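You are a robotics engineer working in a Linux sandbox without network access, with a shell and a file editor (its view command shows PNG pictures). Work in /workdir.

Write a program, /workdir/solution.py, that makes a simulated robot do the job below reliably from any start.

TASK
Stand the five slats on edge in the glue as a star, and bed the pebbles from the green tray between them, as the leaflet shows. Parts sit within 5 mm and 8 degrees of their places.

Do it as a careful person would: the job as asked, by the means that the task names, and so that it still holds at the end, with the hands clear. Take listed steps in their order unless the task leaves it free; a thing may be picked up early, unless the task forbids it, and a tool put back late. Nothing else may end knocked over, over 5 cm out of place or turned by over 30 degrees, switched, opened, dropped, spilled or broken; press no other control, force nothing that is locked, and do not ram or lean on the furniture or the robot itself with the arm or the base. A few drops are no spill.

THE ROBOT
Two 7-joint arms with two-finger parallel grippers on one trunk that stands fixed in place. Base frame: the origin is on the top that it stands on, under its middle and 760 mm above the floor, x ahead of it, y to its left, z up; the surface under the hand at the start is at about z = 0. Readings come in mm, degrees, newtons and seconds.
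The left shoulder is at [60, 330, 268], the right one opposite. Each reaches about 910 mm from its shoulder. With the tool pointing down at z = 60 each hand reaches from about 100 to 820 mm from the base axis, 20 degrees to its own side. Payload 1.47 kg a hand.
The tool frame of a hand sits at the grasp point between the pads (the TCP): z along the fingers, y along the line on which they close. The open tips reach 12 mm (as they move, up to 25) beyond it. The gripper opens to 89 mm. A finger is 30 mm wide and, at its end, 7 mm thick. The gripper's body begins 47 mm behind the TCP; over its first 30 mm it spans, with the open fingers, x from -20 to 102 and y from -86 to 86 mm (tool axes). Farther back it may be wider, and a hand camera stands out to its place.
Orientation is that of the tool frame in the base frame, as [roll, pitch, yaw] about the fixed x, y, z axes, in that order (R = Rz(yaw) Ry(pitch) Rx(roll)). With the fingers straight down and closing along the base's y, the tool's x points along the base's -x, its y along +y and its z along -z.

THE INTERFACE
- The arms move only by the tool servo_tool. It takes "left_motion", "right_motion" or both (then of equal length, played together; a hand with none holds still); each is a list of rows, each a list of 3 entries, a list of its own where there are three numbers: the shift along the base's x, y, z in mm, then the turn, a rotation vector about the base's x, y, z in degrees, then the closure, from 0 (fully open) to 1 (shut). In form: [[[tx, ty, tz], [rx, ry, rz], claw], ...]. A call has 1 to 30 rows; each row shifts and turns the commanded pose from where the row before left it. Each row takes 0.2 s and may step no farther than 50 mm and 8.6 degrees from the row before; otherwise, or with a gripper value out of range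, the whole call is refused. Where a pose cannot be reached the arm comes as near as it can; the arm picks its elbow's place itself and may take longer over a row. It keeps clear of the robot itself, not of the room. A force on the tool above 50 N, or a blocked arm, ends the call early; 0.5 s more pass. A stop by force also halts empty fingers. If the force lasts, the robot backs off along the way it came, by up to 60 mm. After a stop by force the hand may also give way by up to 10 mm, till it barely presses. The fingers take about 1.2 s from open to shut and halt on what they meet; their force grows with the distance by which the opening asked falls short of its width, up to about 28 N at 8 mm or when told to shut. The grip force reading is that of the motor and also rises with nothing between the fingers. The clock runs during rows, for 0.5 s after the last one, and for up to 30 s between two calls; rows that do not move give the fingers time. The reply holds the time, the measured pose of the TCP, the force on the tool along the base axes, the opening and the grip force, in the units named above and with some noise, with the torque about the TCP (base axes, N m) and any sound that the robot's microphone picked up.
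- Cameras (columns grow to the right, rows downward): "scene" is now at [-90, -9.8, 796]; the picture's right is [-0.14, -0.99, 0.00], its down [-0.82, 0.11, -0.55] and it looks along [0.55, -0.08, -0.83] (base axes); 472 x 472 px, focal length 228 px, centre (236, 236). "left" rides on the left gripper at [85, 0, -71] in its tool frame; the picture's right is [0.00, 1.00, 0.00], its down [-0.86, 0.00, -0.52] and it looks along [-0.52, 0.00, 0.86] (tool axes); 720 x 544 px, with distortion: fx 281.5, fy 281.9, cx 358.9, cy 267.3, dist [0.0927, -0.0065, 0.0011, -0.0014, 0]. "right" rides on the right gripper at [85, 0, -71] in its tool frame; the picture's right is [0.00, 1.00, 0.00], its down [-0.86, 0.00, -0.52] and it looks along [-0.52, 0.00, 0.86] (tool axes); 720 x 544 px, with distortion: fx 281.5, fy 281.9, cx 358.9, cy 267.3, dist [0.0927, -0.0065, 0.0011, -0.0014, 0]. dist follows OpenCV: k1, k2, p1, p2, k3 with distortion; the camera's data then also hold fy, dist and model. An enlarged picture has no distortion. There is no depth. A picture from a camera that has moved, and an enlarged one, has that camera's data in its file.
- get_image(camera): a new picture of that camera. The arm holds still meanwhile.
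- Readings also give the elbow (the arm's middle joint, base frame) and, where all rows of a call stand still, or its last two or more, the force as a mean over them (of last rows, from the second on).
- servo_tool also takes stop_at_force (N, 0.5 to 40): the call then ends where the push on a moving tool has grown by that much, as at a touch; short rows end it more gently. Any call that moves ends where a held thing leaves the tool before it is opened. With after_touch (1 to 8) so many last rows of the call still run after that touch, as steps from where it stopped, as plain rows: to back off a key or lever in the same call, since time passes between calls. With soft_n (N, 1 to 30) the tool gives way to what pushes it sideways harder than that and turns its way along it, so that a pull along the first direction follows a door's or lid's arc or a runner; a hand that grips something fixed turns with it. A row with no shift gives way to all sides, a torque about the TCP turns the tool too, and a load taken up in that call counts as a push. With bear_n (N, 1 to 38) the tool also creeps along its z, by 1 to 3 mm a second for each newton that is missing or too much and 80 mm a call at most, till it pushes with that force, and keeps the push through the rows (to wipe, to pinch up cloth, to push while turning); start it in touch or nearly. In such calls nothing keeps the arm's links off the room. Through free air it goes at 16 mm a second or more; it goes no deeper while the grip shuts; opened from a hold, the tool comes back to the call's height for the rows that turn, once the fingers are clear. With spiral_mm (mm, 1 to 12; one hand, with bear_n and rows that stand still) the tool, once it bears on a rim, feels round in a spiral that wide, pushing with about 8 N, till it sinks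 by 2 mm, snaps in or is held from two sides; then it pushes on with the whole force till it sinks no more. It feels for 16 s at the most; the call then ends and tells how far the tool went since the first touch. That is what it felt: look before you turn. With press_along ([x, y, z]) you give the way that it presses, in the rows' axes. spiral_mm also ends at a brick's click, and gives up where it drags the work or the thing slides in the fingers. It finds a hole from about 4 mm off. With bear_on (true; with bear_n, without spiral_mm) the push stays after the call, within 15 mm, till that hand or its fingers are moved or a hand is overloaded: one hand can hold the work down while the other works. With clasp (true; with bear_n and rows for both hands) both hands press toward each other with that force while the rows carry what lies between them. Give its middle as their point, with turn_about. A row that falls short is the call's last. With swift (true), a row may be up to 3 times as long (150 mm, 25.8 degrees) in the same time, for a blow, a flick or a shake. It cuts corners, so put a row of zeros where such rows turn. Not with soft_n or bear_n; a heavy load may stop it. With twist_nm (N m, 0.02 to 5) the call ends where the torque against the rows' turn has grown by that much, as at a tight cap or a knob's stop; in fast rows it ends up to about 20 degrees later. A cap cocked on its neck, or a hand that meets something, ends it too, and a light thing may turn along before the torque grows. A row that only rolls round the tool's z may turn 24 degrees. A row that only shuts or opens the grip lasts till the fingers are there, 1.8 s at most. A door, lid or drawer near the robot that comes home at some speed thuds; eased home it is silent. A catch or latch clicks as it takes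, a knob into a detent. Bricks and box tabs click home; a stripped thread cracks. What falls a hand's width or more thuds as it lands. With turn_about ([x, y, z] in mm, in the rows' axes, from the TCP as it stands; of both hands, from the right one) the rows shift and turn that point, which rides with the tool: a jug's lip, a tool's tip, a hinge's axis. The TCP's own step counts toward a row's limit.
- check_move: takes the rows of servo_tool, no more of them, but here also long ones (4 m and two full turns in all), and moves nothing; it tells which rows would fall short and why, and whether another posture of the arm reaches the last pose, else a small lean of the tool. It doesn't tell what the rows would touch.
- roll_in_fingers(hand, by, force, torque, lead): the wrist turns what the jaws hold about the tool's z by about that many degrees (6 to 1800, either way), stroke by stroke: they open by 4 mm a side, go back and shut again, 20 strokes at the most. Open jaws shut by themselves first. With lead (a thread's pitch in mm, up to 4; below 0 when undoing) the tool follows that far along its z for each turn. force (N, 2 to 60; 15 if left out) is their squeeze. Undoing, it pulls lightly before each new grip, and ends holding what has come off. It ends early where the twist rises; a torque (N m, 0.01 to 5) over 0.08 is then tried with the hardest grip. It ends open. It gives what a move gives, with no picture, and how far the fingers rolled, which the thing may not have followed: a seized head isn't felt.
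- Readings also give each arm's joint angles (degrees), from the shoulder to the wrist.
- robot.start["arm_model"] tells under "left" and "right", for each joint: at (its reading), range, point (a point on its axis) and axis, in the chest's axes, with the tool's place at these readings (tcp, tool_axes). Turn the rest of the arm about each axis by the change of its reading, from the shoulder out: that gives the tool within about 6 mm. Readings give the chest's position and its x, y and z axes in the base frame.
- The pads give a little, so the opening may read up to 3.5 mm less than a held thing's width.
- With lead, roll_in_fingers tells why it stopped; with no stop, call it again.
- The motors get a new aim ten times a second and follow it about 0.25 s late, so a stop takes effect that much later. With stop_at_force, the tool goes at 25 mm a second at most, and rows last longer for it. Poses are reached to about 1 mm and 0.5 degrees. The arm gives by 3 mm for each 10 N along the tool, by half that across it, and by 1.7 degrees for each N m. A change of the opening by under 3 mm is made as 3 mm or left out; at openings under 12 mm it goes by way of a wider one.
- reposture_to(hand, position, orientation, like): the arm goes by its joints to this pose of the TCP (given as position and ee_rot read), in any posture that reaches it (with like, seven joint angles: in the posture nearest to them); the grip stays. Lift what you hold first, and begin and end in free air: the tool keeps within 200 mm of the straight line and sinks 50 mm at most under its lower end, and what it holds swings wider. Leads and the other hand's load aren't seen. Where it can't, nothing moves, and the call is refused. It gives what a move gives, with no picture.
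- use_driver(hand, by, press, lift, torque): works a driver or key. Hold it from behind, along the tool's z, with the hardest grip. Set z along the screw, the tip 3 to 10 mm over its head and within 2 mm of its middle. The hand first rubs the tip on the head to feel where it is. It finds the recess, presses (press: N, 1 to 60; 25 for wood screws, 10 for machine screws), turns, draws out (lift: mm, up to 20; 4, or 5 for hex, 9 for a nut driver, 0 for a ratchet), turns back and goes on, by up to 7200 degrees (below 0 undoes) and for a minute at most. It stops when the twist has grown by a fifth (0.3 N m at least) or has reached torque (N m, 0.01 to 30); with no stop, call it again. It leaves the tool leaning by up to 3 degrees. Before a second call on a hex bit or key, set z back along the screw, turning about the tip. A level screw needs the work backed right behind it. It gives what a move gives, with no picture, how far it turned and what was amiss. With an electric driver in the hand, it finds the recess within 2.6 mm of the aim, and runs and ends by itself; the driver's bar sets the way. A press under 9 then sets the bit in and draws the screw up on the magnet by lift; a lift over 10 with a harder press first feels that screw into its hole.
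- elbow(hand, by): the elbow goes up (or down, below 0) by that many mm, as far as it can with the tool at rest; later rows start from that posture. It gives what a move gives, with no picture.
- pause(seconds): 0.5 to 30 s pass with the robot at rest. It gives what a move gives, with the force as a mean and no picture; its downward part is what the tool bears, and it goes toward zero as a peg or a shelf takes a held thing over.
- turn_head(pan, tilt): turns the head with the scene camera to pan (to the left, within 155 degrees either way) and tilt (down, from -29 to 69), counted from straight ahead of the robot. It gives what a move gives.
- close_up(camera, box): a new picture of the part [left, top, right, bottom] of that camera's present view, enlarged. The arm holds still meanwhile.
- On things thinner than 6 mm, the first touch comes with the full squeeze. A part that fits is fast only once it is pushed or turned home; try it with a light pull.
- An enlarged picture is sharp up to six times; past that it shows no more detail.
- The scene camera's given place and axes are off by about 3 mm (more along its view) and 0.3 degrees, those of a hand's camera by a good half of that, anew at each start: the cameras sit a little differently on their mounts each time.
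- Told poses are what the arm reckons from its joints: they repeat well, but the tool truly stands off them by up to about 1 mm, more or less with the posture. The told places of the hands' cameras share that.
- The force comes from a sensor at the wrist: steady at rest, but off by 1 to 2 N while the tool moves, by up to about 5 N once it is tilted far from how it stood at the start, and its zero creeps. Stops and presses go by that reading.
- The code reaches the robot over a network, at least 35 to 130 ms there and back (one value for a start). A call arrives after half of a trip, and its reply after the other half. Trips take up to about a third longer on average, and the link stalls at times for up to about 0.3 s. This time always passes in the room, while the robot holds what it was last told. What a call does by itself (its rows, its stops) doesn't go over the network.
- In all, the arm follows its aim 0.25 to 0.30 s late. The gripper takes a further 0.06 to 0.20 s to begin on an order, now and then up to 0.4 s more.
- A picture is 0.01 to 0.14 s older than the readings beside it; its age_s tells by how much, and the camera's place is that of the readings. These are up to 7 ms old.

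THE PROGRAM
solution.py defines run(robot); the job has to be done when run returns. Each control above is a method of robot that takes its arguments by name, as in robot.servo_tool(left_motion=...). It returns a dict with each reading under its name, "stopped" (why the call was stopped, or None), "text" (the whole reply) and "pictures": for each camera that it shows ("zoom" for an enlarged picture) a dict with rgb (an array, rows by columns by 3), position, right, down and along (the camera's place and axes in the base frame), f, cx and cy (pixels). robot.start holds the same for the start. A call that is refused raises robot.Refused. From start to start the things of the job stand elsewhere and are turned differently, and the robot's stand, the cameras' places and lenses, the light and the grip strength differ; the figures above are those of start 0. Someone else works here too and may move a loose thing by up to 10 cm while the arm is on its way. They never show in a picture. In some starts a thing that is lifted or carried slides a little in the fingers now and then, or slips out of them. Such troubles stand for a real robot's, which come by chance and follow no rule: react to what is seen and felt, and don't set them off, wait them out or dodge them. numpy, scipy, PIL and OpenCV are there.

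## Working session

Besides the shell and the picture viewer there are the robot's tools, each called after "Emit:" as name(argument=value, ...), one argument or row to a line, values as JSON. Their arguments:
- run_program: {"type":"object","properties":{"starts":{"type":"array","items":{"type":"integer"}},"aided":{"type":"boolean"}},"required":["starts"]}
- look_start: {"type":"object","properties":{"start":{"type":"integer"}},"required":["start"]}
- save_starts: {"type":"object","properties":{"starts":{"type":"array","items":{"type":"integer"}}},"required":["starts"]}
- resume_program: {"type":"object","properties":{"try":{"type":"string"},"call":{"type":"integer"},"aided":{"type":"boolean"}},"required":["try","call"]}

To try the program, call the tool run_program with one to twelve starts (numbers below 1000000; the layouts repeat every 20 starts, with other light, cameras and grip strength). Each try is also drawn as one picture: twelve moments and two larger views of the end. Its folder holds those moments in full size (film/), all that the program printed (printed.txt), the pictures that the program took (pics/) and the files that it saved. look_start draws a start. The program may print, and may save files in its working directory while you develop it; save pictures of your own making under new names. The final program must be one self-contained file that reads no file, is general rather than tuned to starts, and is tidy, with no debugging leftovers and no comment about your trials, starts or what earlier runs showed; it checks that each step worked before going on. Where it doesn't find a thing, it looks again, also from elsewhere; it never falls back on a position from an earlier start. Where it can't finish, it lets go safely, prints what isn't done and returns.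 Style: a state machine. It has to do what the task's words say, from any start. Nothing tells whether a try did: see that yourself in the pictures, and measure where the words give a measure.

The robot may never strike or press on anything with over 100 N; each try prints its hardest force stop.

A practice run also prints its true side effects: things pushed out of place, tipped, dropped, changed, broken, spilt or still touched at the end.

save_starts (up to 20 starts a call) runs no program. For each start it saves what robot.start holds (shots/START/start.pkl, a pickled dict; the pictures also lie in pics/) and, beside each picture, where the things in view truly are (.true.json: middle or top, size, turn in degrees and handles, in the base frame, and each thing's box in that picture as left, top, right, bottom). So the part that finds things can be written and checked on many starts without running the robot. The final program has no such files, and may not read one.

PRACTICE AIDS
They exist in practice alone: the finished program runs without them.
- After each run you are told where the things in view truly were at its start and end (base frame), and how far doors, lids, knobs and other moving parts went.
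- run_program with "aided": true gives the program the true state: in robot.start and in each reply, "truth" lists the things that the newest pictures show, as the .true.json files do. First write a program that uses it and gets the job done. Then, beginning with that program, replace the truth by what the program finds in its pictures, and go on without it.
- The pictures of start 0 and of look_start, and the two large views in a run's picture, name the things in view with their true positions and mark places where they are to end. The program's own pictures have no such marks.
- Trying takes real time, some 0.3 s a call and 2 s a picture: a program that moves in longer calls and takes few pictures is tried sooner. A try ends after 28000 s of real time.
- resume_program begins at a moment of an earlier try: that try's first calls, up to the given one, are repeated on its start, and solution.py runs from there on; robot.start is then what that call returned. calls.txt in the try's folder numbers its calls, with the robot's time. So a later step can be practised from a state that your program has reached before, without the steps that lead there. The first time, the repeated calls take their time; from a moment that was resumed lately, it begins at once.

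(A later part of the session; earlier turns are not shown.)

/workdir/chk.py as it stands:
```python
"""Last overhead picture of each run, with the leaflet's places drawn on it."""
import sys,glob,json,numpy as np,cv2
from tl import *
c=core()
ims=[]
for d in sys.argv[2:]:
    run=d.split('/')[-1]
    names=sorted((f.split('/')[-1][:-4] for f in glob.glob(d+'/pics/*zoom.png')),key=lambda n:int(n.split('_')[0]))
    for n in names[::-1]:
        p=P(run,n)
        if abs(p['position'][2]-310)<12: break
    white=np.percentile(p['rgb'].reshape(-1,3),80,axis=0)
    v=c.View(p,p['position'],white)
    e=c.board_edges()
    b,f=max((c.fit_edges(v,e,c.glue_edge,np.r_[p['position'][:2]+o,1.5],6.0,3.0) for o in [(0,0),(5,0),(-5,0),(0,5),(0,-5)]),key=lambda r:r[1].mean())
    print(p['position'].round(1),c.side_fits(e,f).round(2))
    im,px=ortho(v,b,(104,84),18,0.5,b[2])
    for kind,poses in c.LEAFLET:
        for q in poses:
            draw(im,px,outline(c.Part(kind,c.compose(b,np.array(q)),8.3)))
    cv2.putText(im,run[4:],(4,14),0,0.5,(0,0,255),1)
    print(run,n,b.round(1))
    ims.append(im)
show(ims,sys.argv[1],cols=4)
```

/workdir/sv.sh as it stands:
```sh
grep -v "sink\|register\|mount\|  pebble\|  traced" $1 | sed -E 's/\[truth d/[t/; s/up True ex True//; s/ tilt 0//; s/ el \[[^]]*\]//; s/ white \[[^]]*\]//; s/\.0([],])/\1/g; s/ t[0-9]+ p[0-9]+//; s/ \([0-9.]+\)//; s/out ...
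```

Emit:
run_program(
  starts=[209,332,346,354,384,399,322,356],
)

```text
start 209: the program ran to its end; ended at 1424 s after 649 calls; force stops 0; side effects: none; picture: runs/048_start209/film.png
truly, at the start (base frame, mm): painted slat middle [334.0, 210.0, 19.0], turned -83.0 degrees; painted slat middle [339.0, 171.0, 19.0], turned -83.0 degrees; painted slat middle [344.0, 131.0, 19.0], turned -83.0 degrees; painted slat middle [349.0, 91.0, 19.0], turned -83.0 degrees; painted slat middle [354.0, 51.0, 19.0], turned -83.0 degrees; oval pebble middle [502.0, -294.0, 13.0], turned -5.0 degrees; oval pebble middle [449.0, -444.0, 13.0], turned 5.0 degrees; oval pebble middle [508.0, -443.0, 12.0], turned -10.0 degrees; oval pebble middle [394.0, -343.0, 12.0], turned -10.0 degrees; oval pebble middle [508.0, -390.0, 12.0], turned -10.0 degrees; oval pebble middle [394.0, -242.0, 12.0], turned 5.0 degrees; oval pebble middle [506.0, -242.0, 12.0], turned -23.0 degrees; oval pebble middle [391.0, -294.0, 12.0], turned -20.0 degrees; oval pebble middle [396.0, -444.0, 12.0], turned -14.0 degrees; oval pebble middle [447.0, -343.0, 12.0], turned 12.0 degrees; oval pebble middle [447.0, -294.0, 12.0], turned 17.0 degrees
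truly, at the end (base frame, mm): painted slat middle [308.0, -134.0, 19.0], turned -51.0 degrees; painted slat middle [411.0, -131.0, 19.0], turned -127.0 degrees; painted slat middle [305.0, -58.0, 19.0], turned -127.0 degrees; painted slat middle [359.0, -94.0, 19.0], turned 1.0 degrees; painted slat middle [410.0, -55.0, 19.0], turned -51.0 degrees; oval pebble middle [316.0, -97.0, 17.0], turned 1.0 degrees; oval pebble middle [283.0, -115.0, 17.0], turned -107.0 degrees; oval pebble middle [284.0, -77.0, 17.0], turned -69.0 degrees; oval pebble middle [435.0, -73.0, 17.0], turned -109.0 degrees; oval pebble middle [338.0, -51.0, 16.0], turned -75.0 degrees; oval pebble middle [383.0, -137.0, 16.0], turned -74.0 degrees; oval pebble middle [340.0, -138.0, 16.0], turned -104.0 degrees; oval pebble middle [408.0, -157.0, 16.0], turned -34.0 degrees; oval pebble middle [404.0, -33.0, 16.0], turned -144.0 degrees; oval pebble middle [315.0, -156.0, 16.0], turned -143.0 degrees; speckled chipped pebble middle [305.0, -459.0, 10.0], turned -149.0 degrees
The star is complete.

start 332: the program ran to its end; ended at 1688 s after 775 calls; force stops 0; side effects: none; picture: runs/048_start332/film.png
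truly, at the start (base frame, mm): painted slat middle [378.0, 272.0, 19.0], turned -104.0 degrees; painted slat middle [369.0, 233.0, 19.0], turned -104.0 degrees; painted slat middle [359.0, 194.0, 19.0], turned -104.0 degrees; painted slat middle [350.0, 155.0, 19.0], turned -104.0 degrees; painted slat middle [341.0, 116.0, 19.0], turned -104.0 degrees; oval pebble middle [504.0, -254.0, 13.0], turned -5.0 degrees; oval pebble middle [450.0, -403.0, 13.0], turned 4.0 degrees; oval pebble middle [509.0, -402.0, 12.0], turned -11.0 degrees; oval pebble middle [395.0, -302.0, 12.0], turned -10.0 degrees; oval pebble middle [509.0, -350.0, 12.0], turned -10.0 degrees; oval pebble middle [396.0, -201.0, 12.0], turned 4.0 degrees; oval pebble middle [507.0, -202.0, 12.0], turned -23.0 degrees; oval pebble middle [393.0, -253.0, 12.0], turned -20.0 degrees; oval pebble middle [396.0, -403.0, 12.0], turned -15.0 degrees; oval pebble middle [449.0, -303.0, 12.0], turned 12.0 degrees; oval pebble middle [448.0, -253.0, 12.0], turned 16.0 degrees
truly, at the end (base frame, mm): painted slat middle [307.0, -83.0, 19.0], turned 130.0 degrees; painted slat middle [411.0, -80.0, 19.0], turned -126.0 degrees; painted slat middle [305.0, -8.0, 19.0], turned -126.0 degrees; painted slat middle [408.0, -5.0, 19.0], turned 130.0 degrees; painted slat middle [357.0, -43.0, 19.0], turned -176.0 degrees; oval pebble middle [315.0, -47.0, 17.0], turned 1.0 degrees; oval pebble middle [403.0, -43.0, 17.0], turned 1.0 degrees; oval pebble middle [283.0, -66.0, 17.0], turned -107.0 degrees; oval pebble middle [433.0, -22.0, 17.0], turned -109.0 degrees; oval pebble middle [436.0, -62.0, 17.0], turned -69.0 degrees; oval pebble middle [281.0, -27.0, 17.0], turned -67.0 degrees; oval pebble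 middle [338.0, -86.0, 16.0], turned -105.0 degrees; oval pebble middle [381.0, -87.0, 16.0], turned -73.0 degrees; oval pebble middle [378.0, 1.0, 16.0], turned -102.0 degrees; oval pebble middle [337.0, -1.0, 16.0], turned -72.0 degrees; oval pebble middle [313.0, -108.0, 16.0], turned -144.0 degrees
CARRY: the right arm did not get there: stopped in row 7 (right hand): the held thing left the tool; the commanded pose is now the measured one
The star is complete.

start 346: the program ran to its end; ended at 1707 s after 801 calls; force stops 0; side effects: none; picture: runs/048_start346/film.png
truly, at the start (base frame, mm): painted slat middle [319.0, 367.0, 19.0], turned -82.0 degrees; painted slat middle [325.0, 327.0, 19.0], turned -82.0 degrees; painted slat middle [331.0, 287.0, 19.0], turned -82.0 degrees; painted slat middle [337.0, 248.0, 19.0], turned -82.0 degrees; painted slat middle [342.0, 208.0, 19.0], turned -82.0 degrees; oval pebble middle [504.0, -154.0, 13.0], turned -5.0 degrees; oval pebble middle [450.0, -303.0, 13.0], turned 4.0 degrees; oval pebble middle [509.0, -302.0, 12.0], turned -11.0 degrees; oval pebble middle [395.0, -202.0, 12.0], turned -10.0 degrees; oval pebble middle [495.0, -253.0, 12.0], turned 163.0 degrees; oval pebble middle [396.0, -101.0, 12.0], turned 4.0 degrees; oval pebble middle [507.0, -102.0, 12.0], turned -23.0 degrees; oval pebble middle [393.0, -153.0, 12.0], turned -20.0 degrees; oval pebble middle [396.0, -303.0, 12.0], turned -15.0 degrees; oval pebble middle [449.0, -203.0, 12.0], turned 12.0 degrees; oval pebble middle [448.0, -153.0, 12.0], turned 16.0 degrees
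truly, at the end (base frame, mm): painted slat middle [307.0, 13.0, 19.0], turned -51.0 degrees; painted slat middle [412.0, 17.0, 19.0], turned -126.0 degrees; painted slat middle [305.0, 91.0, 19.0], turned -126.0 degrees; painted slat middle [410.0, 95.0, 19.0], turned -51.0 degrees; painted slat middle [359.0, 55.0, 19.0], turned 2.0 degrees; oval pebble middle [401.0, 54.0, 17.0], turned 0.0 degrees; oval pebble middle [437.0, 40.0, 17.0], turned -68.0 degrees; oval pebble middle [284.0, 32.0, 17.0], turned -110.0 degrees; oval pebble middle [435.0, 77.0, 17.0], turned -109.0 degrees; oval pebble middle [340.0, 13.0, 16.0], turned -103.0 degrees; oval pebble middle [381.0, 98.0, 16.0], turned -104.0 degrees; oval pebble middle [403.0, 117.0, 16.0], turned -142.0 degrees; speckled round pebble middle [319.0, -491.0, 9.0], turned 159.0 degrees; gravel cup middle [430.0, -530.0, 43.0], turned -90.0 degrees; small angular pebble middle [321.0, -475.0, 7.0], turned -178.0 degrees; small round pebble middle [316.0, -467.0, 6.0], turned -152.0 degrees
The star is complete.

start 354: the program ran to its end; ended at 1972 s after 889 calls; force stops 0; side effects: none; picture: runs/048_start354/film.png
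truly, at the start (base frame, mm): painted slat middle [355.0, 260.0, 19.0], turned -78.0 degrees; painted slat middle [363.0, 221.0, 19.0], turned -78.0 degrees; painted slat middle [372.0, 182.0, 19.0], turned -78.0 degrees; painted slat middle [380.0, 142.0, 19.0], turned -78.0 degrees; painted slat middle [388.0, 103.0, 19.0], turned -78.0 degrees; oval pebble middle [504.0, -254.0, 13.0], turned -5.0 degrees; oval pebble middle [450.0, -403.0, 13.0], turned 4.0 degrees; oval pebble middle [509.0, -402.0, 12.0], turned -11.0 degrees; oval pebble middle [395.0, -302.0, 12.0], turned -10.0 degrees; oval pebble middle [509.0, -349.0, 12.0], turned -10.0 degrees; oval pebble middle [396.0, -201.0, 12.0], turned 4.0 degrees; oval pebble middle [508.0, -202.0, 12.0], turned -23.0 degrees; oval pebble middle [393.0, -253.0, 12.0], turned -20.0 degrees; oval pebble middle [396.0, -403.0, 12.0], turned -15.0 degrees; oval pebble middle [449.0, -303.0, 12.0], turned 12.0 degrees; oval pebble middle [448.0, -253.0, 12.0], turned 16.0 degrees
truly, at the end (base frame, mm): painted slat middle [307.0, -87.0, 19.0], turned -50.0 degrees; painted slat middle [412.0, -83.0, 19.0], turned -126.0 degrees; painted slat middle [306.0, -10.0, 19.0], turned 53.0 degrees; painted slat middle [411.0, -6.0, 19.0], turned -51.0 degrees; painted slat middle [359.0, -47.0, 19.0], turned 0.0 degrees; oval pebble middle [401.0, -47.0, 17.0], turned 0.0 degrees; oval pebble middle [316.0, -49.0, 17.0], turned 1.0 degrees; oval pebble middle [437.0, -64.0, 17.0], turned -69.0 degrees; oval pebble middle [284.0, -28.0, 17.0], turned -69.0 degrees; oval pebble middle [282.0, -68.0, 17.0], turned -105.0 degrees; oval pebble middle [434.0, -26.0, 17.0], turned -110.0 degrees; oval pebble middle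 [338.0, -5.0, 16.0], turned -72.0 degrees; oval pebble middle [338.0, -92.0, 16.0], turned -103.0 degrees; oval pebble middle [379.0, 0.0, 16.0], turned -104.0 degrees; oval pebble middle [381.0, -89.0, 16.0], turned -70.0 degrees; oval pebble middle [315.0, -108.0, 16.0], turned -142.0 degrees
The star is complete.

start 384: the program ran to its end; ended at 1691 s after 751 calls; force stops 0; side effects: none; picture: runs/048_start384/film.png
truly, at the start (base frame, mm): painted slat middle [312.0, 267.0, 19.0], turned -83.0 degrees; painted slat middle [317.0, 227.0, 19.0], turned -83.0 degrees; painted slat middle [321.0, 187.0, 19.0], turned -83.0 degrees; painted slat middle [326.0, 147.0, 19.0], turned -83.0 degrees; painted slat middle [331.0, 108.0, 19.0], turned -83.0 degrees; oval pebble middle [504.0, -254.0, 13.0], turned -5.0 degrees; oval pebble middle [450.0, -403.0, 13.0], turned 4.0 degrees; oval pebble middle [509.0, -402.0, 12.0], turned -11.0 degrees; oval pebble middle [395.0, -302.0, 12.0], turned -10.0 degrees; oval pebble middle [509.0, -349.0, 12.0], turned -10.0 degrees; oval pebble middle [396.0, -201.0, 12.0], turned 4.0 degrees; oval pebble middle [508.0, -202.0, 12.0], turned -23.0 degrees; oval pebble middle [393.0, -253.0, 12.0], turned -20.0 degrees; oval pebble middle [396.0, -403.0, 12.0], turned -15.0 degrees; oval pebble middle [449.0, -303.0, 12.0], turned 12.0 degrees; oval pebble middle [448.0, -253.0, 12.0], turned 16.0 degrees
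truly, at the end (base frame, mm): painted slat middle [309.0, -86.0, 19.0], turned -50.0 degrees; painted slat middle [413.0, -82.0, 19.0], turned -126.0 degrees; painted slat middle [308.0, -9.0, 19.0], turned 54.0 degrees; painted slat middle [410.0, -7.0, 19.0], turned -50.0 degrees; painted slat middle [359.0, -46.0, 19.0], turned 3.0 degrees; oval pebble middle [317.0, -48.0, 17.0], turned 0.0 degrees; oval pebble middle [404.0, -45.0, 17.0], turned 1.0 degrees; oval pebble middle [284.0, -28.0, 17.0], turned -69.0 degrees; oval pebble middle [284.0, -68.0, 17.0], turned -104.0 degrees; oval pebble middle [437.0, -24.0, 17.0], turned -108.0 degrees; oval pebble middle [383.0, -90.0, 16.0], turned -74.0 degrees; oval pebble middle [381.0, -2.0, 16.0], turned -102.0 degrees; oval pebble middle [340.0, -91.0, 16.0], turned -105.0 degrees; oval pebble middle [315.0, -109.0, 16.0], turned -144.0 degrees; oval pebble middle [404.0, 16.0, 16.0], turned -143.0 degrees; oval pebble middle [407.0, -107.0, 16.0], turned -34.0 degrees
The star is complete.

start 399: the program ran to its end; ended at 1394 s after 669 calls; force stops 0; side effects: none; picture: runs/048_start399/film.png
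truly, at the start (base frame, mm): painted slat middle [341.0, 268.0, 19.0], turned -72.0 degrees; painted slat middle [354.0, 230.0, 19.0], turned -72.0 degrees; painted slat middle [366.0, 192.0, 19.0], turned -72.0 degrees; painted slat middle [379.0, 154.0, 19.0], turned -72.0 degrees; painted slat middle [391.0, 116.0, 19.0], turned -72.0 degrees; oval pebble middle [504.0, -254.0, 13.0], turned -5.0 degrees; oval pebble middle [450.0, -403.0, 13.0], turned 4.0 degrees; oval pebble middle [509.0, -402.0, 12.0], turned -11.0 degrees; oval pebble middle [395.0, -302.0, 12.0], turned -10.0 degrees; oval pebble middle [509.0, -350.0, 12.0], turned -10.0 degrees; oval pebble middle [396.0, -201.0, 12.0], turned 4.0 degrees; oval pebble middle [507.0, -202.0, 12.0], turned -23.0 degrees; oval pebble middle [393.0, -253.0, 12.0], turned -20.0 degrees; oval pebble middle [396.0, -403.0, 12.0], turned -15.0 degrees; oval pebble middle [449.0, -303.0, 12.0], turned 12.0 degrees; oval pebble middle [448.0, -253.0, 12.0], turned 16.0 degrees
truly, at the end (base frame, mm): painted slat middle [411.0, -81.0, 19.0], turned -126.0 degrees; painted slat middle [307.0, -7.0, 19.0], turned -126.0 degrees; painted slat middle [410.0, -5.0, 19.0], turned -50.0 degrees; painted slat middle [358.0, -45.0, 19.0], turned 1.0 degrees; painted slat middle [309.0, -84.0, 19.0], turned -50.0 degrees; oval pebble middle [316.0, -47.0, 17.0], turned 2.0 degrees; oval pebble middle [282.0, -67.0, 17.0], turned -107.0 degrees; oval pebble middle [283.0, -26.0, 17.0], turned -68.0 degrees; oval pebble middle [434.0, -22.0, 17.0], turned -108.0 degrees; oval pebble middle [337.0, -87.0, 16.0], turned -106.0 degrees; oval pebble middle [382.0, -88.0, 16.0], turned -74.0 degrees; oval pebble middle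 [339.0, -1.0, 16.0], turned -73.0 degrees; oval pebble middle [315.0, -107.0, 16.0], turned -143.0 degrees; oval pebble middle [404.0, 18.0, 16.0], turned -142.0 degrees; oval pebble middle [407.0, -104.0, 16.0], turned -34.0 degrees; speckled round pebble middle [313.0, -443.0, 10.0], turned -109.0 degrees
The star is complete.

start 322: the program ran to its end; ended at 1519 s after 697 calls; force stops 0; side effects: none; picture: runs/048_start322/film.png
truly, at the start (base frame, mm): painted slat middle [308.0, 251.0, 19.0], turned -58.0 degrees; painted slat middle [329.0, 217.0, 19.0], turned -58.0 degrees; painted slat middle [350.0, 183.0, 19.0], turned -58.0 degrees; painted slat middle [371.0, 149.0, 19.0], turned -58.0 degrees; painted slat middle [392.0, 115.0, 19.0], turned -58.0 degrees; oval pebble middle [504.0, -254.0, 13.0], turned -5.0 degrees; oval pebble middle [450.0, -403.0, 13.0], turned 4.0 degrees; oval pebble middle [509.0, -402.0, 12.0], turned -11.0 degrees; oval pebble middle [395.0, -302.0, 12.0], turned -10.0 degrees; oval pebble middle [509.0, -350.0, 12.0], turned -10.0 degrees; oval pebble middle [396.0, -201.0, 12.0], turned 4.0 degrees; oval pebble middle [507.0, -202.0, 12.0], turned -23.0 degrees; oval pebble middle [393.0, -253.0, 12.0], turned -20.0 degrees; oval pebble middle [396.0, -403.0, 12.0], turned -15.0 degrees; oval pebble middle [449.0, -303.0, 12.0], turned 12.0 degrees; oval pebble middle [448.0, -253.0, 12.0], turned 16.0 degrees
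truly, at the end (base frame, mm): painted slat middle [307.0, -83.0, 19.0], turned -50.0 degrees; painted slat middle [412.0, -79.0, 19.0], turned -126.0 degrees; painted slat middle [305.0, -5.0, 19.0], turned -126.0 degrees; painted slat middle [409.0, -2.0, 19.0], turned -50.0 degrees; painted slat middle [357.0, -43.0, 19.0], turned 2.0 degrees; oval pebble middle [317.0, -46.0, 17.0], turned 1.0 degrees; oval pebble middle [403.0, -43.0, 17.0], turned 1.0 degrees; oval pebble middle [435.0, -60.0, 17.0], turned -67.0 degrees; oval pebble middle [283.0, -25.0, 17.0], turned -69.0 degrees; oval pebble middle [281.0, -64.0, 17.0], turned -107.0 degrees; oval pebble middle [435.0, -20.0, 17.0], turned -108.0 degrees; oval pebble middle [380.0, 2.0, 16.0], turned -103.0 degrees; oval pebble middle [382.0, -87.0, 16.0], turned -74.0 degrees; oval pebble middle [337.0, -88.0, 16.0], turned -103.0 degrees; oval pebble middle [315.0, -106.0, 16.0], turned -144.0 degrees; oval pebble middle [402.0, 19.0, 16.0], turned -143.0 degrees
truly, parts that move: blower dial turns from 0 (shut) to 100 (open) degrees: 0 at the start, 0 to 0 on the way, 0 at the end
SET_DOWN: the black part came to rest 14 mm above the glue
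SET_DOWN: the black part came to rest 15 mm above the glue
The star is complete.

start 356: the program ran to its end; ended at 1394 s after 646 calls; force stops 0; side effects: none; picture: runs/048_start356/film.png
truly, at the start (base frame, mm): painted slat middle [423.0, 250.0, 19.0], turned -116.0 degrees; painted slat middle [406.0, 213.0, 19.0], turned -116.0 degrees; painted slat middle [389.0, 177.0, 19.0], turned -116.0 degrees; painted slat middle [372.0, 141.0, 19.0], turned -116.0 degrees; painted slat middle [355.0, 105.0, 19.0], turned -116.0 degrees; oval pebble middle [504.0, -254.0, 13.0], turned -5.0 degrees; oval pebble middle [450.0, -403.0, 13.0], turned 4.0 degrees; oval pebble middle [509.0, -402.0, 12.0], turned -11.0 degrees; oval pebble middle [395.0, -302.0, 12.0], turned -10.0 degrees; oval pebble middle [509.0, -350.0, 12.0], turned -10.0 degrees; oval pebble middle [396.0, -201.0, 12.0], turned 4.0 degrees; oval pebble middle [507.0, -202.0, 12.0], turned -23.0 degrees; oval pebble middle [393.0, -253.0, 12.0], turned -20.0 degrees; oval pebble middle [396.0, -403.0, 12.0], turned -15.0 degrees; oval pebble middle [449.0, -303.0, 12.0], turned 12.0 degrees; oval pebble middle [448.0, -253.0, 12.0], turned 16.0 degrees
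truly, at the end (base frame, mm): painted slat middle [307.0, -85.0, 19.0], turned 129.0 degrees; painted slat middle [411.0, -82.0, 19.0], turned -126.0 degrees; painted slat middle [305.0, -8.0, 19.0], turned -126.0 degrees; painted slat middle [409.0, -5.0, 19.0], turned 130.0 degrees; painted slat middle [359.0, -44.0, 19.0], turned -179.0 degrees; oval pebble middle [316.0, -49.0, 17.0], turned 0.0 degrees; oval pebble middle [285.0, -67.0, 17.0], turned -109.0 degrees; oval pebble middle [283.0, -27.0, 17.0], turned -69.0 degrees; oval pebble middle [436.0, -23.0, 17.0], turned -109.0 degrees; oval pebble middle [379.0, -1.0, 16.0], turned -103.0 degrees; oval pebble middle [382.0, -87.0, 16.0], turned -74.0 degrees; oval pebble middle [341.0, -90.0, 16.0], turned -102.0 degrees; oval pebble middle [407.0, -106.0, 16.0], turned -33.0 degrees; oval pebble middle [404.0, 16.0, 16.0], turned -143.0 degrees; oval pebble middle [315.0, -108.0, 16.0], turned -143.0 degrees; speckled round pebble middle [313.0, -443.0, 10.0], turned -109.0 degrees
PICK: the fingers closed to 0.0 mm on a width of 20.7 mm
The star is complete.
```

```bash
cd /workdir; python chk.py tmp/x.png runs/048_start*; for s in 332 346 354 384 322 356; do echo "== $s"; sh sv.sh runs/048_start$s/log.txt | grep -n "!!\|STRAY\|ASIDE\|roll\|STOP\|TEXT" | cut -c1-170 | head -24; done
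```

```text
[362.7 -96.  309.6] [0.89 0.7  0.75 0.57]
048_start209 678_zoom [361.9 -95.3   1.4]
[357.7 -44.4 310.4] [0.76 0.76 0.22 0.19]
048_start322 729_zoom [355.2 -45.1   1.6]
[359.1 -43.8 309.8] [0.75 0.79 0.21 0.34]
048_start332 810_zoom [359.3 -45.3   1.9]
[363.5  53.  309.6] [0.81 0.65 0.   0.13]
048_start346 832_zoom [361.8  54.4   1.6]
[357.3 -48.2 310.5] [0.86 0.72 0.78 0.57]
048_start354 923_zoom [357.1 -47.2   1.2]
[358.5 -43.2 309.6] [0.77 0.71 0.57 0.32]
048_start356 677_zoom [356.7 -43.6   1.8]
[360.6 -45.9 310.1] [0.75 0.72 0.67 0.51]
048_start384 786_zoom [361.9 -44.4   1.7]
[357.9 -44.3 309.9] [0.76 0.67 0.58 0.36]
048_start399 698_zoom [357.3 -46.1   1.5]
== 332
46:172 plan red grasp [-0.4, 0.1, 260] w 28.9 4.5 4.0 cost 3.1 to ASIDE shift [448, -362.4, 4.4] room 14.0
80:295 plan tan grasp [-0.4, -0.1, 280] w 28.5 4.5 1.8 cost 8.0 to ASIDE shift [456, -363.2, -10.8] room 21.8
100:367 plan black grasp [0, -0.1, 15] w 21.0 4.5 4.0 cost 6.7 to ASIDE shift [456, -363.2, -68.1] room 27.9
108:   STOP stopped in row 7 (right hand): the held thing left the tool; the commanded pose is now the measured one
110:!! CARRY: the right arm did not get there: stopped in row 7 (right hand): the held thing left the tool; the commanded pose is now the measured one
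114:408 plan black grasp [-5, -10.9, 425] w 25.4 4.5 4.0 cost 9.4 to ASIDE shift [432, -311.2, -105.8] room 14.9
132:       STRAY black [-20.7, -43.5, -110.3] True True 0.98 
142:507 plan black grasp [-0.4, 0, 270] w 26.2 4.5 4.0 cost 8.0 to ASIDE shift [444, -315.2, -14.2] room 22.7
153:       STRAY black [19.7, 42.1, -109.9] True True 0.94 
156:549 plan slat grasp [40, 0, 180] w 8.0 10.0 6.0 cost 9.7 to ASIDE shift [229.2, -48.7, 91.8] room 21.9
161:       STRAY black [19.6, 42, -109.9] True True 0.94 
164:566 plan black grasp [-1.7, 6.8, 280] w 26.0 4.5 4.0 cost 0.6 to ASIDE shift [444, -315.9, -108.1] room 22.2
231:!! The star is complete.
== 346
46:177 plan red grasp [-0.4, 0.1, 260] w 28.9 4.5 4.0 cost 2.9 to ASIDE shift [443.7, -262.6, 4.2] room 6.3
78:       STRAY tan [-75.7, -22.6, -103.1] True True 0.83 
88:318 plan tan grasp [-0.4, -0.1, 280] w 28.5 4.5 1.8 cost 5.7 to ASIDE shift [459.7, -262.6, -10.4] room 21.7
108:393 plan black grasp [0, -0.1, 15] w 21.0 4.5 4.0 cost 6.4 to ASIDE shift [459.7, -262.6, -23.2] room 23.5
121:437 plan black grasp [-0, 0.3, 185] w 20.9 4.5 4.0 cost 7.0 to ASIDE shift [448.5, -214.6, -21] room 23.8
132:       STRAY black [18.7, -40.4, -68.5] True True 0.97 
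135:480 plan slat grasp [32, 0, 180] w 8.0 10.0 6.0 cost 9.1 to ASIDE shift [232.3, 51, 91.6] room 24.7
140:       STRAY black [18.8, -40.4, -68.5] True True 0.97 
143:497 plan black grasp [1.3, 3.8, 250] w 25.7 4.5 4.0 cost 1.1 to ASIDE shift [447.7, -214.6, -66.9] room 22.9
163:574 plan black grasp [-0.4, 0, 270] w 26.2 4.5 4.0 cost 9.2 to ASIDE shift [447.7, -214.6, -14.2] room 22.5
174:       STRAY black [24.4, 46.4, -103.8] True True 0.96 
182:       STRAY black [24, 45.1, -103.7] True True 0.96 
239:!! The star is complete.
== 354
16:       STRAY slat [53.3, 38.3, 38.1] True True 0.72 
54:198 plan red grasp [-0.4, 0.1, 260] w 28.9 4.5 4.0 cost 2.9 to ASIDE shift [450.2, -362.6, 4] room 14.4
72:       STRAY tan [77.1, 20.2, -120.6] True True 0.86 
96:346 plan tan grasp [-0.4, -0.1, 280] w 28.5 4.5 1.8 cost 5.8 to ASIDE shift [462.2, -362.6, -10.9] room 25.7
116:421 plan black grasp [0, -0.1, 15] w 21.0 4.5 4.0 cost 5.3 to ASIDE shift [462.2, -362.6, -68.2] room 29.7
134:       STRAY black [-19.8, 42.5, -69.4] True True 0.94 
137:490 plan slat grasp [-40, 0, 0] w 8.0 10.0 6.0 cost 9.7 to ASIDE shift [231.1, -49.2, 91.4] room 20.8
142:       STRAY black [-19.8, 42.5, -69.4] True True 0.94 
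145:508 plan black grasp [-1.2, -9.9, 265] w 26.2 4.5 4.0 cost 0.3 to ASIDE shift [446.2, -314.6, -68.1] room 21.4
165:590 plan black grasp [-0.4, 0, 270] w 26.2 4.5 4.0 cost 11.9 to ASIDE shift [458.2, -362.6, -14.5] room 23.3
176:       STRAY black [21.8, 46.2, -104.6] True True 0.95 
179:635 plan slat grasp [32, 0, 180] w 8.0 10.0 6.0 cost 9.1 to ASIDE shift [231.4, -49.8, 91.3] room 23.4
184:       STRAY black [21.8, 46.3, -104.6] True True 0.95 
187:651 plan black grasp [-1.2, 3.8, 280] w 26.0 4.5 4.0 cost 0.5 to ASIDE shift [446.2, -314.6, -103.4] room 22.2
226:       STRAY grey [-46.2, -62.2, -151.9] True True 0.64 
262:!! The star is complete.
== 384
46:178 plan red grasp [-0.4, 0.1, 260] w 28.9 4.5 4.0 cost 3.5 to ASIDE shift [452.7, -363.5, 4.1] room 13.7
80:302 plan tan grasp [-0.4, -0.1, 280] w 28.5 4.5 1.8 cost 5.7 to ASIDE shift [461.5, -362.8, -11] room 25.8
100:373 plan black grasp [-0.4, -10, 270] w 26.2 4.5 4.0 cost 6.7 to ASIDE shift [458.2, -362.8, -23.2] room 23.1
118:       STRAY black [-20.4, 42.8, -69.3] True True 0.93 
121:440 plan slat grasp [-32, 0, 0] w 8.0 10.0 6.0 cost 9.7 to ASIDE shift [231.6, -49.2, 91.5] room 20.0
126:       STRAY black [-20.3, 42.7, -69.3] True True 0.93 
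129:460 plan black grasp [-1.2, -3.8, 255] w 26.0 4.5 4.0 cost 0.3 to ASIDE shift [458.2, -362.8, -67.8] room 30.0
149:538 plan black grasp [-0.5, -0, 275] w 26.1 4.5 4.0 cost 8.1 to ASIDE shift [458.2, -362.8, -14.4] room 24.3
167:       STRAY grey [46.6, 60.1, -134.4] True True 0.49 
182:       STRAY grey [-44.4, 61.4, -52.5] True True 0.76 
225:!! The star is complete.
== 322
46:178 plan red grasp [-0.4, 0.1, 260] w 28.9 4.5 4.0 cost 3.6 to ASIDE shift [449.5, -362.2, 4.1] room 14.6
80:300 plan tan grasp [-0.4, -0.1, 280] w 28.5 4.5 1.8 cost 5.7 to ASIDE shift [461.5, -362.2, -10.6] room 25.8
98:       STRAY black [20.8, -41.2, -63.3] True True 0.92 
108:394 plan black grasp [-0.4, -10, 270] w 26.2 4.5 4.0 cost 6.5 to ASIDE shift [457.5, -362.2, -23.1] room 22.6
125:!! SET_DOWN: the black part came to rest 14 mm above the glue
138:495 plan black grasp [-0.4, 0, 270] w 26.2 4.5 4.0 cost 9.6 to ASIDE shift [445.5, -314.2, -14.3] room 22.5
148:!! SET_DOWN: the black part came to rest 15 mm above the glue
208:!! The star is complete.
== 356
23:       STRAY slat [-53.8, 38.7, -38.1] True True 0.78 
54:191 plan red grasp [-0.4, 0.1, 260] w 28.9 4.5 4.0 cost 3.2 to ASIDE shift [451.7, -362.6, 4.3] room 14.7
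88:313 plan tan grasp [-0.4, -0.1, 280] w 28.5 4.5 4.0 cost 5.0 to ASIDE shift [459.7, -362.6, -10] room 22.0
108:383 plan black grasp [-0.4, -10, 270] w 26.2 4.5 4.0 cost 6.5 to ASIDE shift [459, -362.6, -22.7] room 22.3
115:   STOP stopped in row 1 (right hand): the held thing left the tool; the commanded pose is now the measured one
117:!! PICK: the fingers closed to 0.0 mm on a width of 20.7 mm
135:472 plan black grasp [-0.4, 0, 270] w 26.2 4.5 4.0 cost 6.9 to ASIDE shift [459, -362.6, -14.1] room 23.6
195:!! The star is complete.
```

View /workdir/tmp/x.png

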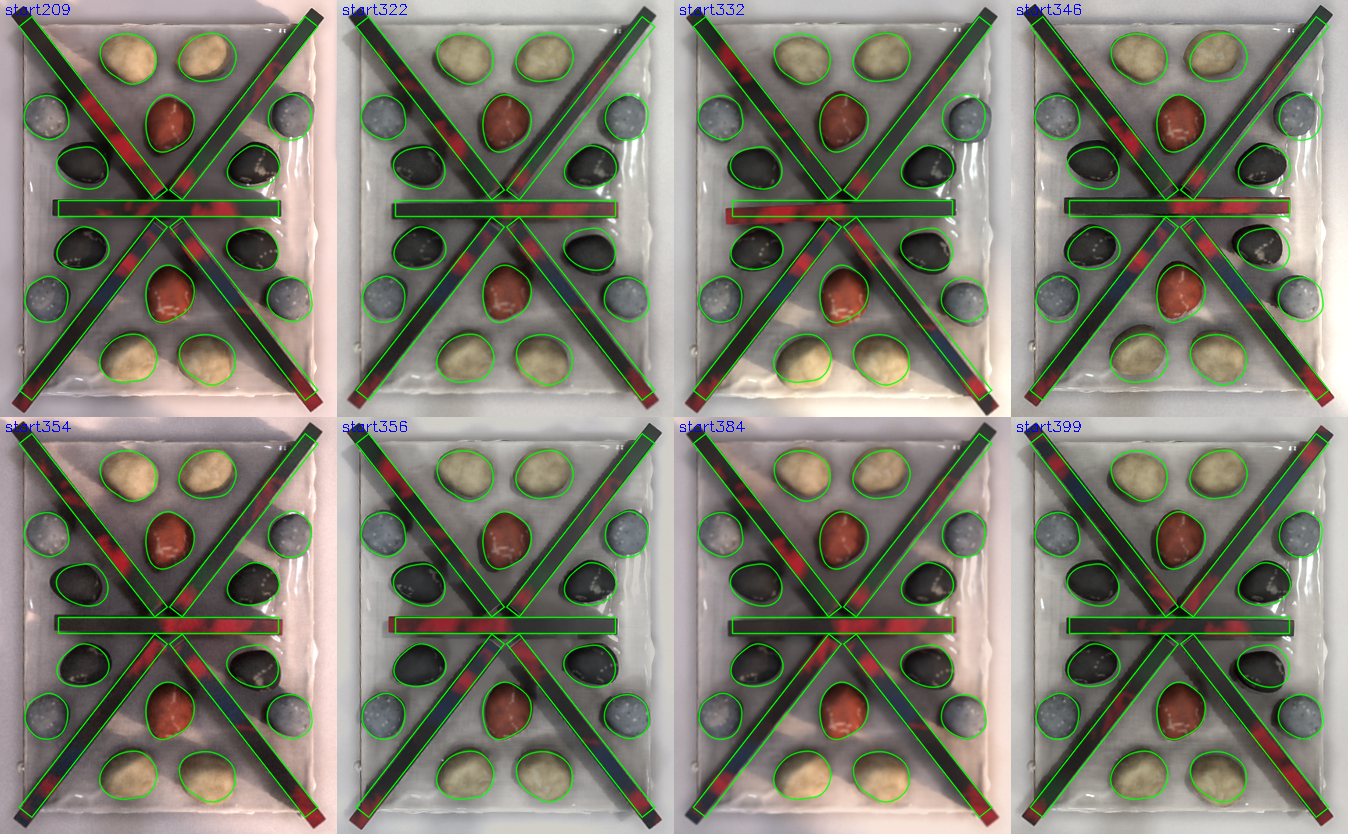

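```bash
cd /workdir; cat > tmp/truth048.txt <<'E'
209 s 308 -134 -51; s 411 -131 -127; s 305 -58 -127; s 359 -94 1; s 410 -55 -51; p 316 -97 1; p 283 -115 -107; p 284 -77 -69; p 435 -73 -109; p 338 -51 -75; p 383 -137 -74; p 340 -138 -104; p 408 -157 -34; p 404 -33 -144; p 315 -156 -143
332 s 307 -83 130; s 411 -80 -126; s 305 -8 -126; s 408 -5 130; s 357 -43 -176; p 315 -47 1; p 403 -43 1; p 283 -66 -107; p 433 -22 -109; p 436 -62 -69; p 281 -27 -67; p 338 -86 -105; p 381 -87 -73; p 378 1 -102; p 337 -1 -72; p 313 -108 -144
346 s 307 13 -51; s 412 17 -126; s 305 91 -126; s 410 95 -51; s 359 55 2; p 401 54 0; p 437 40 -68; p 284 32 -110; p 435 77 -109; p 340 13 -103; p 381 98 -104; p 403 117 -142
354 s 307 -87 -50; s 412 -83 -126; s 306 -10 53; s 411 -6 -51; s 359 -47 0; p 401 -47 0; p 316 -49 1; p 437 -64 -69; p 284 -28 -69; p 282 -68 -105; p 434 -26 -110; p 338 -5 -72; p 338 -92 -103; p 379 0 -104; p 381 -89 -70; p 315 -108 -142
384 s 309 -86 -50; s 413 -82 -126; s 308 -9 54; s 410 -7 -50; s 359 -46 3; p 317 -48 0; p 404 -45 1; p 284 -28 -69; p 284 -68 -104; p 437 -24 -108; p 383 -90 -74; p 381 -2 -102; p 340 -91 -105; p 315 -109 -144; p 404 16 -143; p 407 -107 -34
399 s 411 -81 -126; s 307 -7 -126; s 410 -5 -50; s 358 -45 1; s 309 -84 -50; p 316 -47 2; p 282 -67 -107; p 283 -26 -68; p 434 -22 -108; p 337 -87 -106; p 382 -88 -74; p 339 -1 -73; p 315 -107 -143; p 404 18 -142; p 407 -104 -34
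322 s 307 -83 -50; s 412 -79 -126; s 305 -5 -126; s 409 -2 -50; s 357 -43 2; p 317 -46 1; p 403 -43 1; p 435 -60 -67; p 283 -25 -69; p 281 -64 -107; p 435 -20 -108; p 380 2 -103; p 382 -87 -74; p 337 -88 -103; p 315 -106 -144; p 402 19 -143
356 s 307 -85 129; s 411 -82 -126; s 305 -8 -126; s 409 -5 130; s 359 -44 -179; p 316 -49 0; p 285 -67 -109; p 283 -27 -69; p 436 -23 -109; p 379 -1 -103; p 382 -87 -74; p 341 -90 -102; p 407 -106 -33; p 404 16 -143; p 315 -108 -143
E
head -c 400 tmp/truth040.txt; echo; cat chk2.py; sh sv.sh runs/048_start384/log.txt | sed -n 100,135p;  sh sv.sh runs/048_start384/log.txt | tail -24
```

```text
100 s307,-84,130 s411,-81,-127 s304,-6,-126 s357,-43,2 s409,-4,-50 315,-47,2 284,-65,-108 283,-26,-69 435,-22,-109 340,-89,-104 381,-87,-74 313,-108,-142 403,19,-140 406,-103,-34
101 s309,-85,-51 s412,-83,-127 s306,-6,-127 s411,-5,-50 s358,-44,1 317,-46,3 285,-26,-71 284,-64,-108 436,-23,-110 342,-89,-102 382,-87,-73 381,-3,-107 338,-1,-75 314,-106,-144 405,18,-142 407,-105,-33
102 s307,-85,-51 s4
"""True end poses against the leaflet; the board's pose is that of the parts as a whole, and, second, fixed to its edges in the picture."""
import sys,glob,numpy as np
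from scipy.optimize import least_squares
from tl import *
c=core()
L=[(k,np.array(q)) for k,ps in c.LEAFLET for q in ps]
for line in open(sys.argv[1]):
    s,*it=line.split()
    T=[(x[0]=='s',np.array(x.lstrip('s').split(','),float)) for x in it]
    b=np.r_[np.mean([p[:2] for sl,p in T if sl],0),1.5]
    M=[min((l for l in L if (l[0]=='slat')==sl),key=lambda l:c.apart(c.compose(b,l[1]),p)) for sl,p in T]
    f=lambda b:np.concatenate([c.to_world(b,m[1][:2])-p[:2] for m,(sl,p) in zip(M,T)])
    b=least_squares(f,b).x
    d=np.linalg.norm(f(b).reshape(-1,2),axis=1)
    a=[abs(c.wrap(p[2]-b[2]-m[1][2]+(90 if sl else 0),180 if sl else 360)) for m,(sl,p) in zip(M,T)]
    # the star against the board in the last overhead picture
    run=glob.glob(f'runs/{sys.argv[2]}_start{s}')[0].split('/')[-1]
    names=sorted((x.split('/')[-1][:-4] for x in glob.glob('runs/'+run+'/pics/*zoom.png')),key=lambda n:int(n.split('_')[0]))
    for n in names[::-1]:
        p=P(run,n)
        if abs(p['position'][2]-310)<12: break
    white=np.percentile(p['rgb'].reshape(-1,3),80,axis=0); e=c.board_edges(); best=None
    for dz in np.arange(-9,9.1,1.5):
        v=c.View(p,p['position']+(0,0,dz),white)
        q,ft=c.fit_edges(v,e,c.glue_edge,np.r_[p['position'][:2],b[2]],6.0,3.0)
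        if best is None or ft.mean()>best[0]: best=ft.mean(),q,v
    _,q,v=best
    seen=[(c.fit_slat(v,c.Part(k,c.compose(q,l),8.3),4.0) if k=='slat' else c.fit_pebble(v,k,c.compose(q,l),8.3)) for k,l in L]
    pe=np.array([c.apart(x.pose,c.compose(q,l)) for x,(k,l) in zip(seen,L)])
    print(s,'truth: n',len(T),'max mm %.1f (%s) max deg %.1f (%s)'%(d.max(),M[d.argmax()][0],max(a),M[int(np.argmax(a))][0]),'board',b.round(1),'| picture, all 19 vs board edges: max mm %.1f (%s)'%(pe.max(),L[pe.argmax()][0]),'yaw',q[2].round(1))
373 plan black grasp [-0.4, -10, 270] w 26.2 4.5 4.0 cost 6.7 to ASIDE shift [458.2, -362.8, -23.2] room 23.1
381 pick [503.3, -212.1, 75.9, 246.6, 0, 0] op 25.6 j [27, 12, -12, 130, 4, 38, -54] [507.1, -203.1, -23.2]
383 carry [454, -372.1, 76.2, 247, 0, 0] op 25.6 j [14, 2, -20, 144, 1, 35, -74] 
388 set_down [453.6, -371.8, 75.8, 246.5, 0, 0] op 29.1 j [14, 2, -20, 144, 1, 35, -73] 
390 review board [358.35, -45.51, 1.49] n 12
395 find black [448.6, -303.2, 12.4] 4.0 True of 7 
395 plan black grasp [16, -0.9, 535] w 20.9 4.5 4.0 cost 4.5 to [-20.3, -42.6, -104.5] shift [-1.9, -1] room 0.4
403 pick [464.8, -301.2, 76.5, 187.6, 0, 0] op 19.6 j [24, 3, -20, 142, 2, 35, -5] [448.6, -303.2, 12.4]
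406 carry [333.8, -106.4, 75.6, 72, -0.1, 0.1] op 19.6 j [34, -6, 5, 152, 1, 34, 146] 
411 set_down [333.1, -105.6, 76.5, 72, 0.3, -0.3] op 23.2 j [34, -6, 6, 152, 0, 34, 147] 
415 review board [359.14, -45.65, 1.59] n 13
       black [-20.3, -42.6, -104.5] err [-1.4, -1.3, -2] 1.9  
420 find black [458.2, -363, -23.2] 4.0 True of 6 
420 plan black grasp [-16.8, -2.8, 190] w 19.8 4.5 4.0 cost 5.0 to [-20.3, 42.6, -75.5] shift [0, 1.1] room 0.8
428 pick [441.8, -358.6, 76, 167, 0, -0.3] op 19.2 j [28, -1, -32, 146, -0, 34, 9] [458.2, -363, -23.2]
431 carry [330.7, 13.4, 75.7, 115.9, 0.3, 0.1] op 18.4 j [51, 8, 1, 135, -1, 37, 116] 
436 set_down [329.9, 12.8, 76.8, 115.9, 0.3, 0.1] op 22.0 j [56, 8, -4, 135, 0, 37, 116] 
440 review board [359.55, -45.87, 1.47] n 14
       STRAY black [-20.4, 42.8, -69.3] True True 0.93 
       black [-20.3, 42.6, -75.5] err [-0.1, 0.2, 6.2] 0.2  
440 find black [338.1, -3.6, -67.8] 8.3 True of 5 
440 plan slat grasp [-32, 0, 0] w 8.0 10.0 6.0 cost 9.7 to ASIDE shift [231.6, -49.2, 91.5] room 20.0
448 pick [283.4, 9.7, 76.3, 323.7, 0.1, -0.2] op 8.0 j [69, 3, -13, 141, 2, 36, -88] [308.9, -9.6, -36.4]
451 carry [231.6, -81.6, 76.6, 91.6, 0, -0.2] op 8.0 j [52, -16, 3, 162, 1, 34, 143] 
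456 set_down [232, -80.9, 76.4, 91.6, -0.5, 0.3] op 12.0 j [52, -16, 4, 162, 3, 34, 142] 
460 review board [359.66, -45.87, 1.5] n 13
       STRAY black [-20.3, 42.7, -69.3] True True 0.93 
       black [-20.3, 42.6, -75.5] err [-0, 0.1, 6.2] 0.1  
460 find black [338.2, -3.7, -67.8] 8.3 True of 6 
460 plan black grasp [-1.2, -3.8, 255] w 26.0 4.5 4.0 cost 0.3 to ASIDE shift [458.2, -362.8, -67.8] room 30.0
468 pick [334.3, -4.2, 76, 187.2, -0.2, 0] op 24.8 j [65, 7, -15, 137, 3, 36, 40] [338.2, -3.7, -67.8]
470 carry [454.1, -362.3, 76.1, 187.2, 0.1, 0.2] op 24.4 j [35, 2, -39, 144, 2, 35, -13] 
474 set_down [454.3, -364, 75.8, 187.2, -0.2, -0.4] op 28.4 j [34, 2, -39, 143, 3, 35, -14] 
476 review board [359.32, -45.76, 1.47] n 12
486 find slat [231.7, -49.5, 91.7] 0.0 True of 7 
486 plan slat grasp [-8, 0, 0] w 8.0 10.0 6.0 cost 2.1 to [-50.1, 37.6, -38] shift [-1.2, 1.1] room 0.8
720 review board [359.88, -47.45, 1.71] n 19
       grey [45.5, -60.8, -36] err [-0, -1.4, -1] 1.4  
750 review board [360.13, -47.35, 1.68] n 19
       slat [0, 0, 90] err [-0.7, 0, 0.9] 0.7  
       slat [50.1, 37.6, 38] err [0.3, 0.3, 0] 0.4  
       slat [-50.1, 37.6, -38] err [0.4, 1.2, 0.1] 1.3  
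       slat [50.1, -37.6, -38] err [1.4, 0.6, -0] 1.5  
       slat [-50.1, -37.6, 38] err [-1.1, -0.5, 0.3] 1.2  
       red [42.6, -0.3, -1] err [1, 1.2, 0.7] 1.5  
       red [-42.6, -0.3, -1] err [-0.6, 0.1, -0.1] 0.6  
       tan [75.2, 19.8, -110] err [2.1, -0.3, 0.8] 2.1  
       tan [-75.2, 19.8, -70] err [0.4, 0.1, -0.5] 0.4  
       tan [75.2, -19.8, -70] err [2.2, 1.6, 0.3] 2.7  
       tan [-75.2, -19.8, -110] err [-1.2, 0.6, 4.4] 1.4  
       black [20.3, 42.6, -104.5] err [1.9, 0.5, 1] 1.9  
       black [-20.3, 42.6, -75.5] err [0.9, 0.7, 3.9] 1.2  
       black [20.3, -42.6, -75.5] err [0.7, -1.7, 0.1] 1.9  
       black [-20.3, -42.6, -104.5] err [-1.5, -1.3, -1.9] 2.0  
       grey [45.5, 60.8, -146] err [0.9, 0.5, 0.3] 1.0  
       grey [-45.5, 60.8, -36] err [0.8, 0.2, -0.4] 0.8  
       grey [45.5, -60.8, -36] err [-0.1, -1.3, -0.8] 1.3  
       grey [-45.5, -60.8, -146] err [-0.7, -0.4, -1.2] 0.8  
!! The star is complete.
751 finish
```

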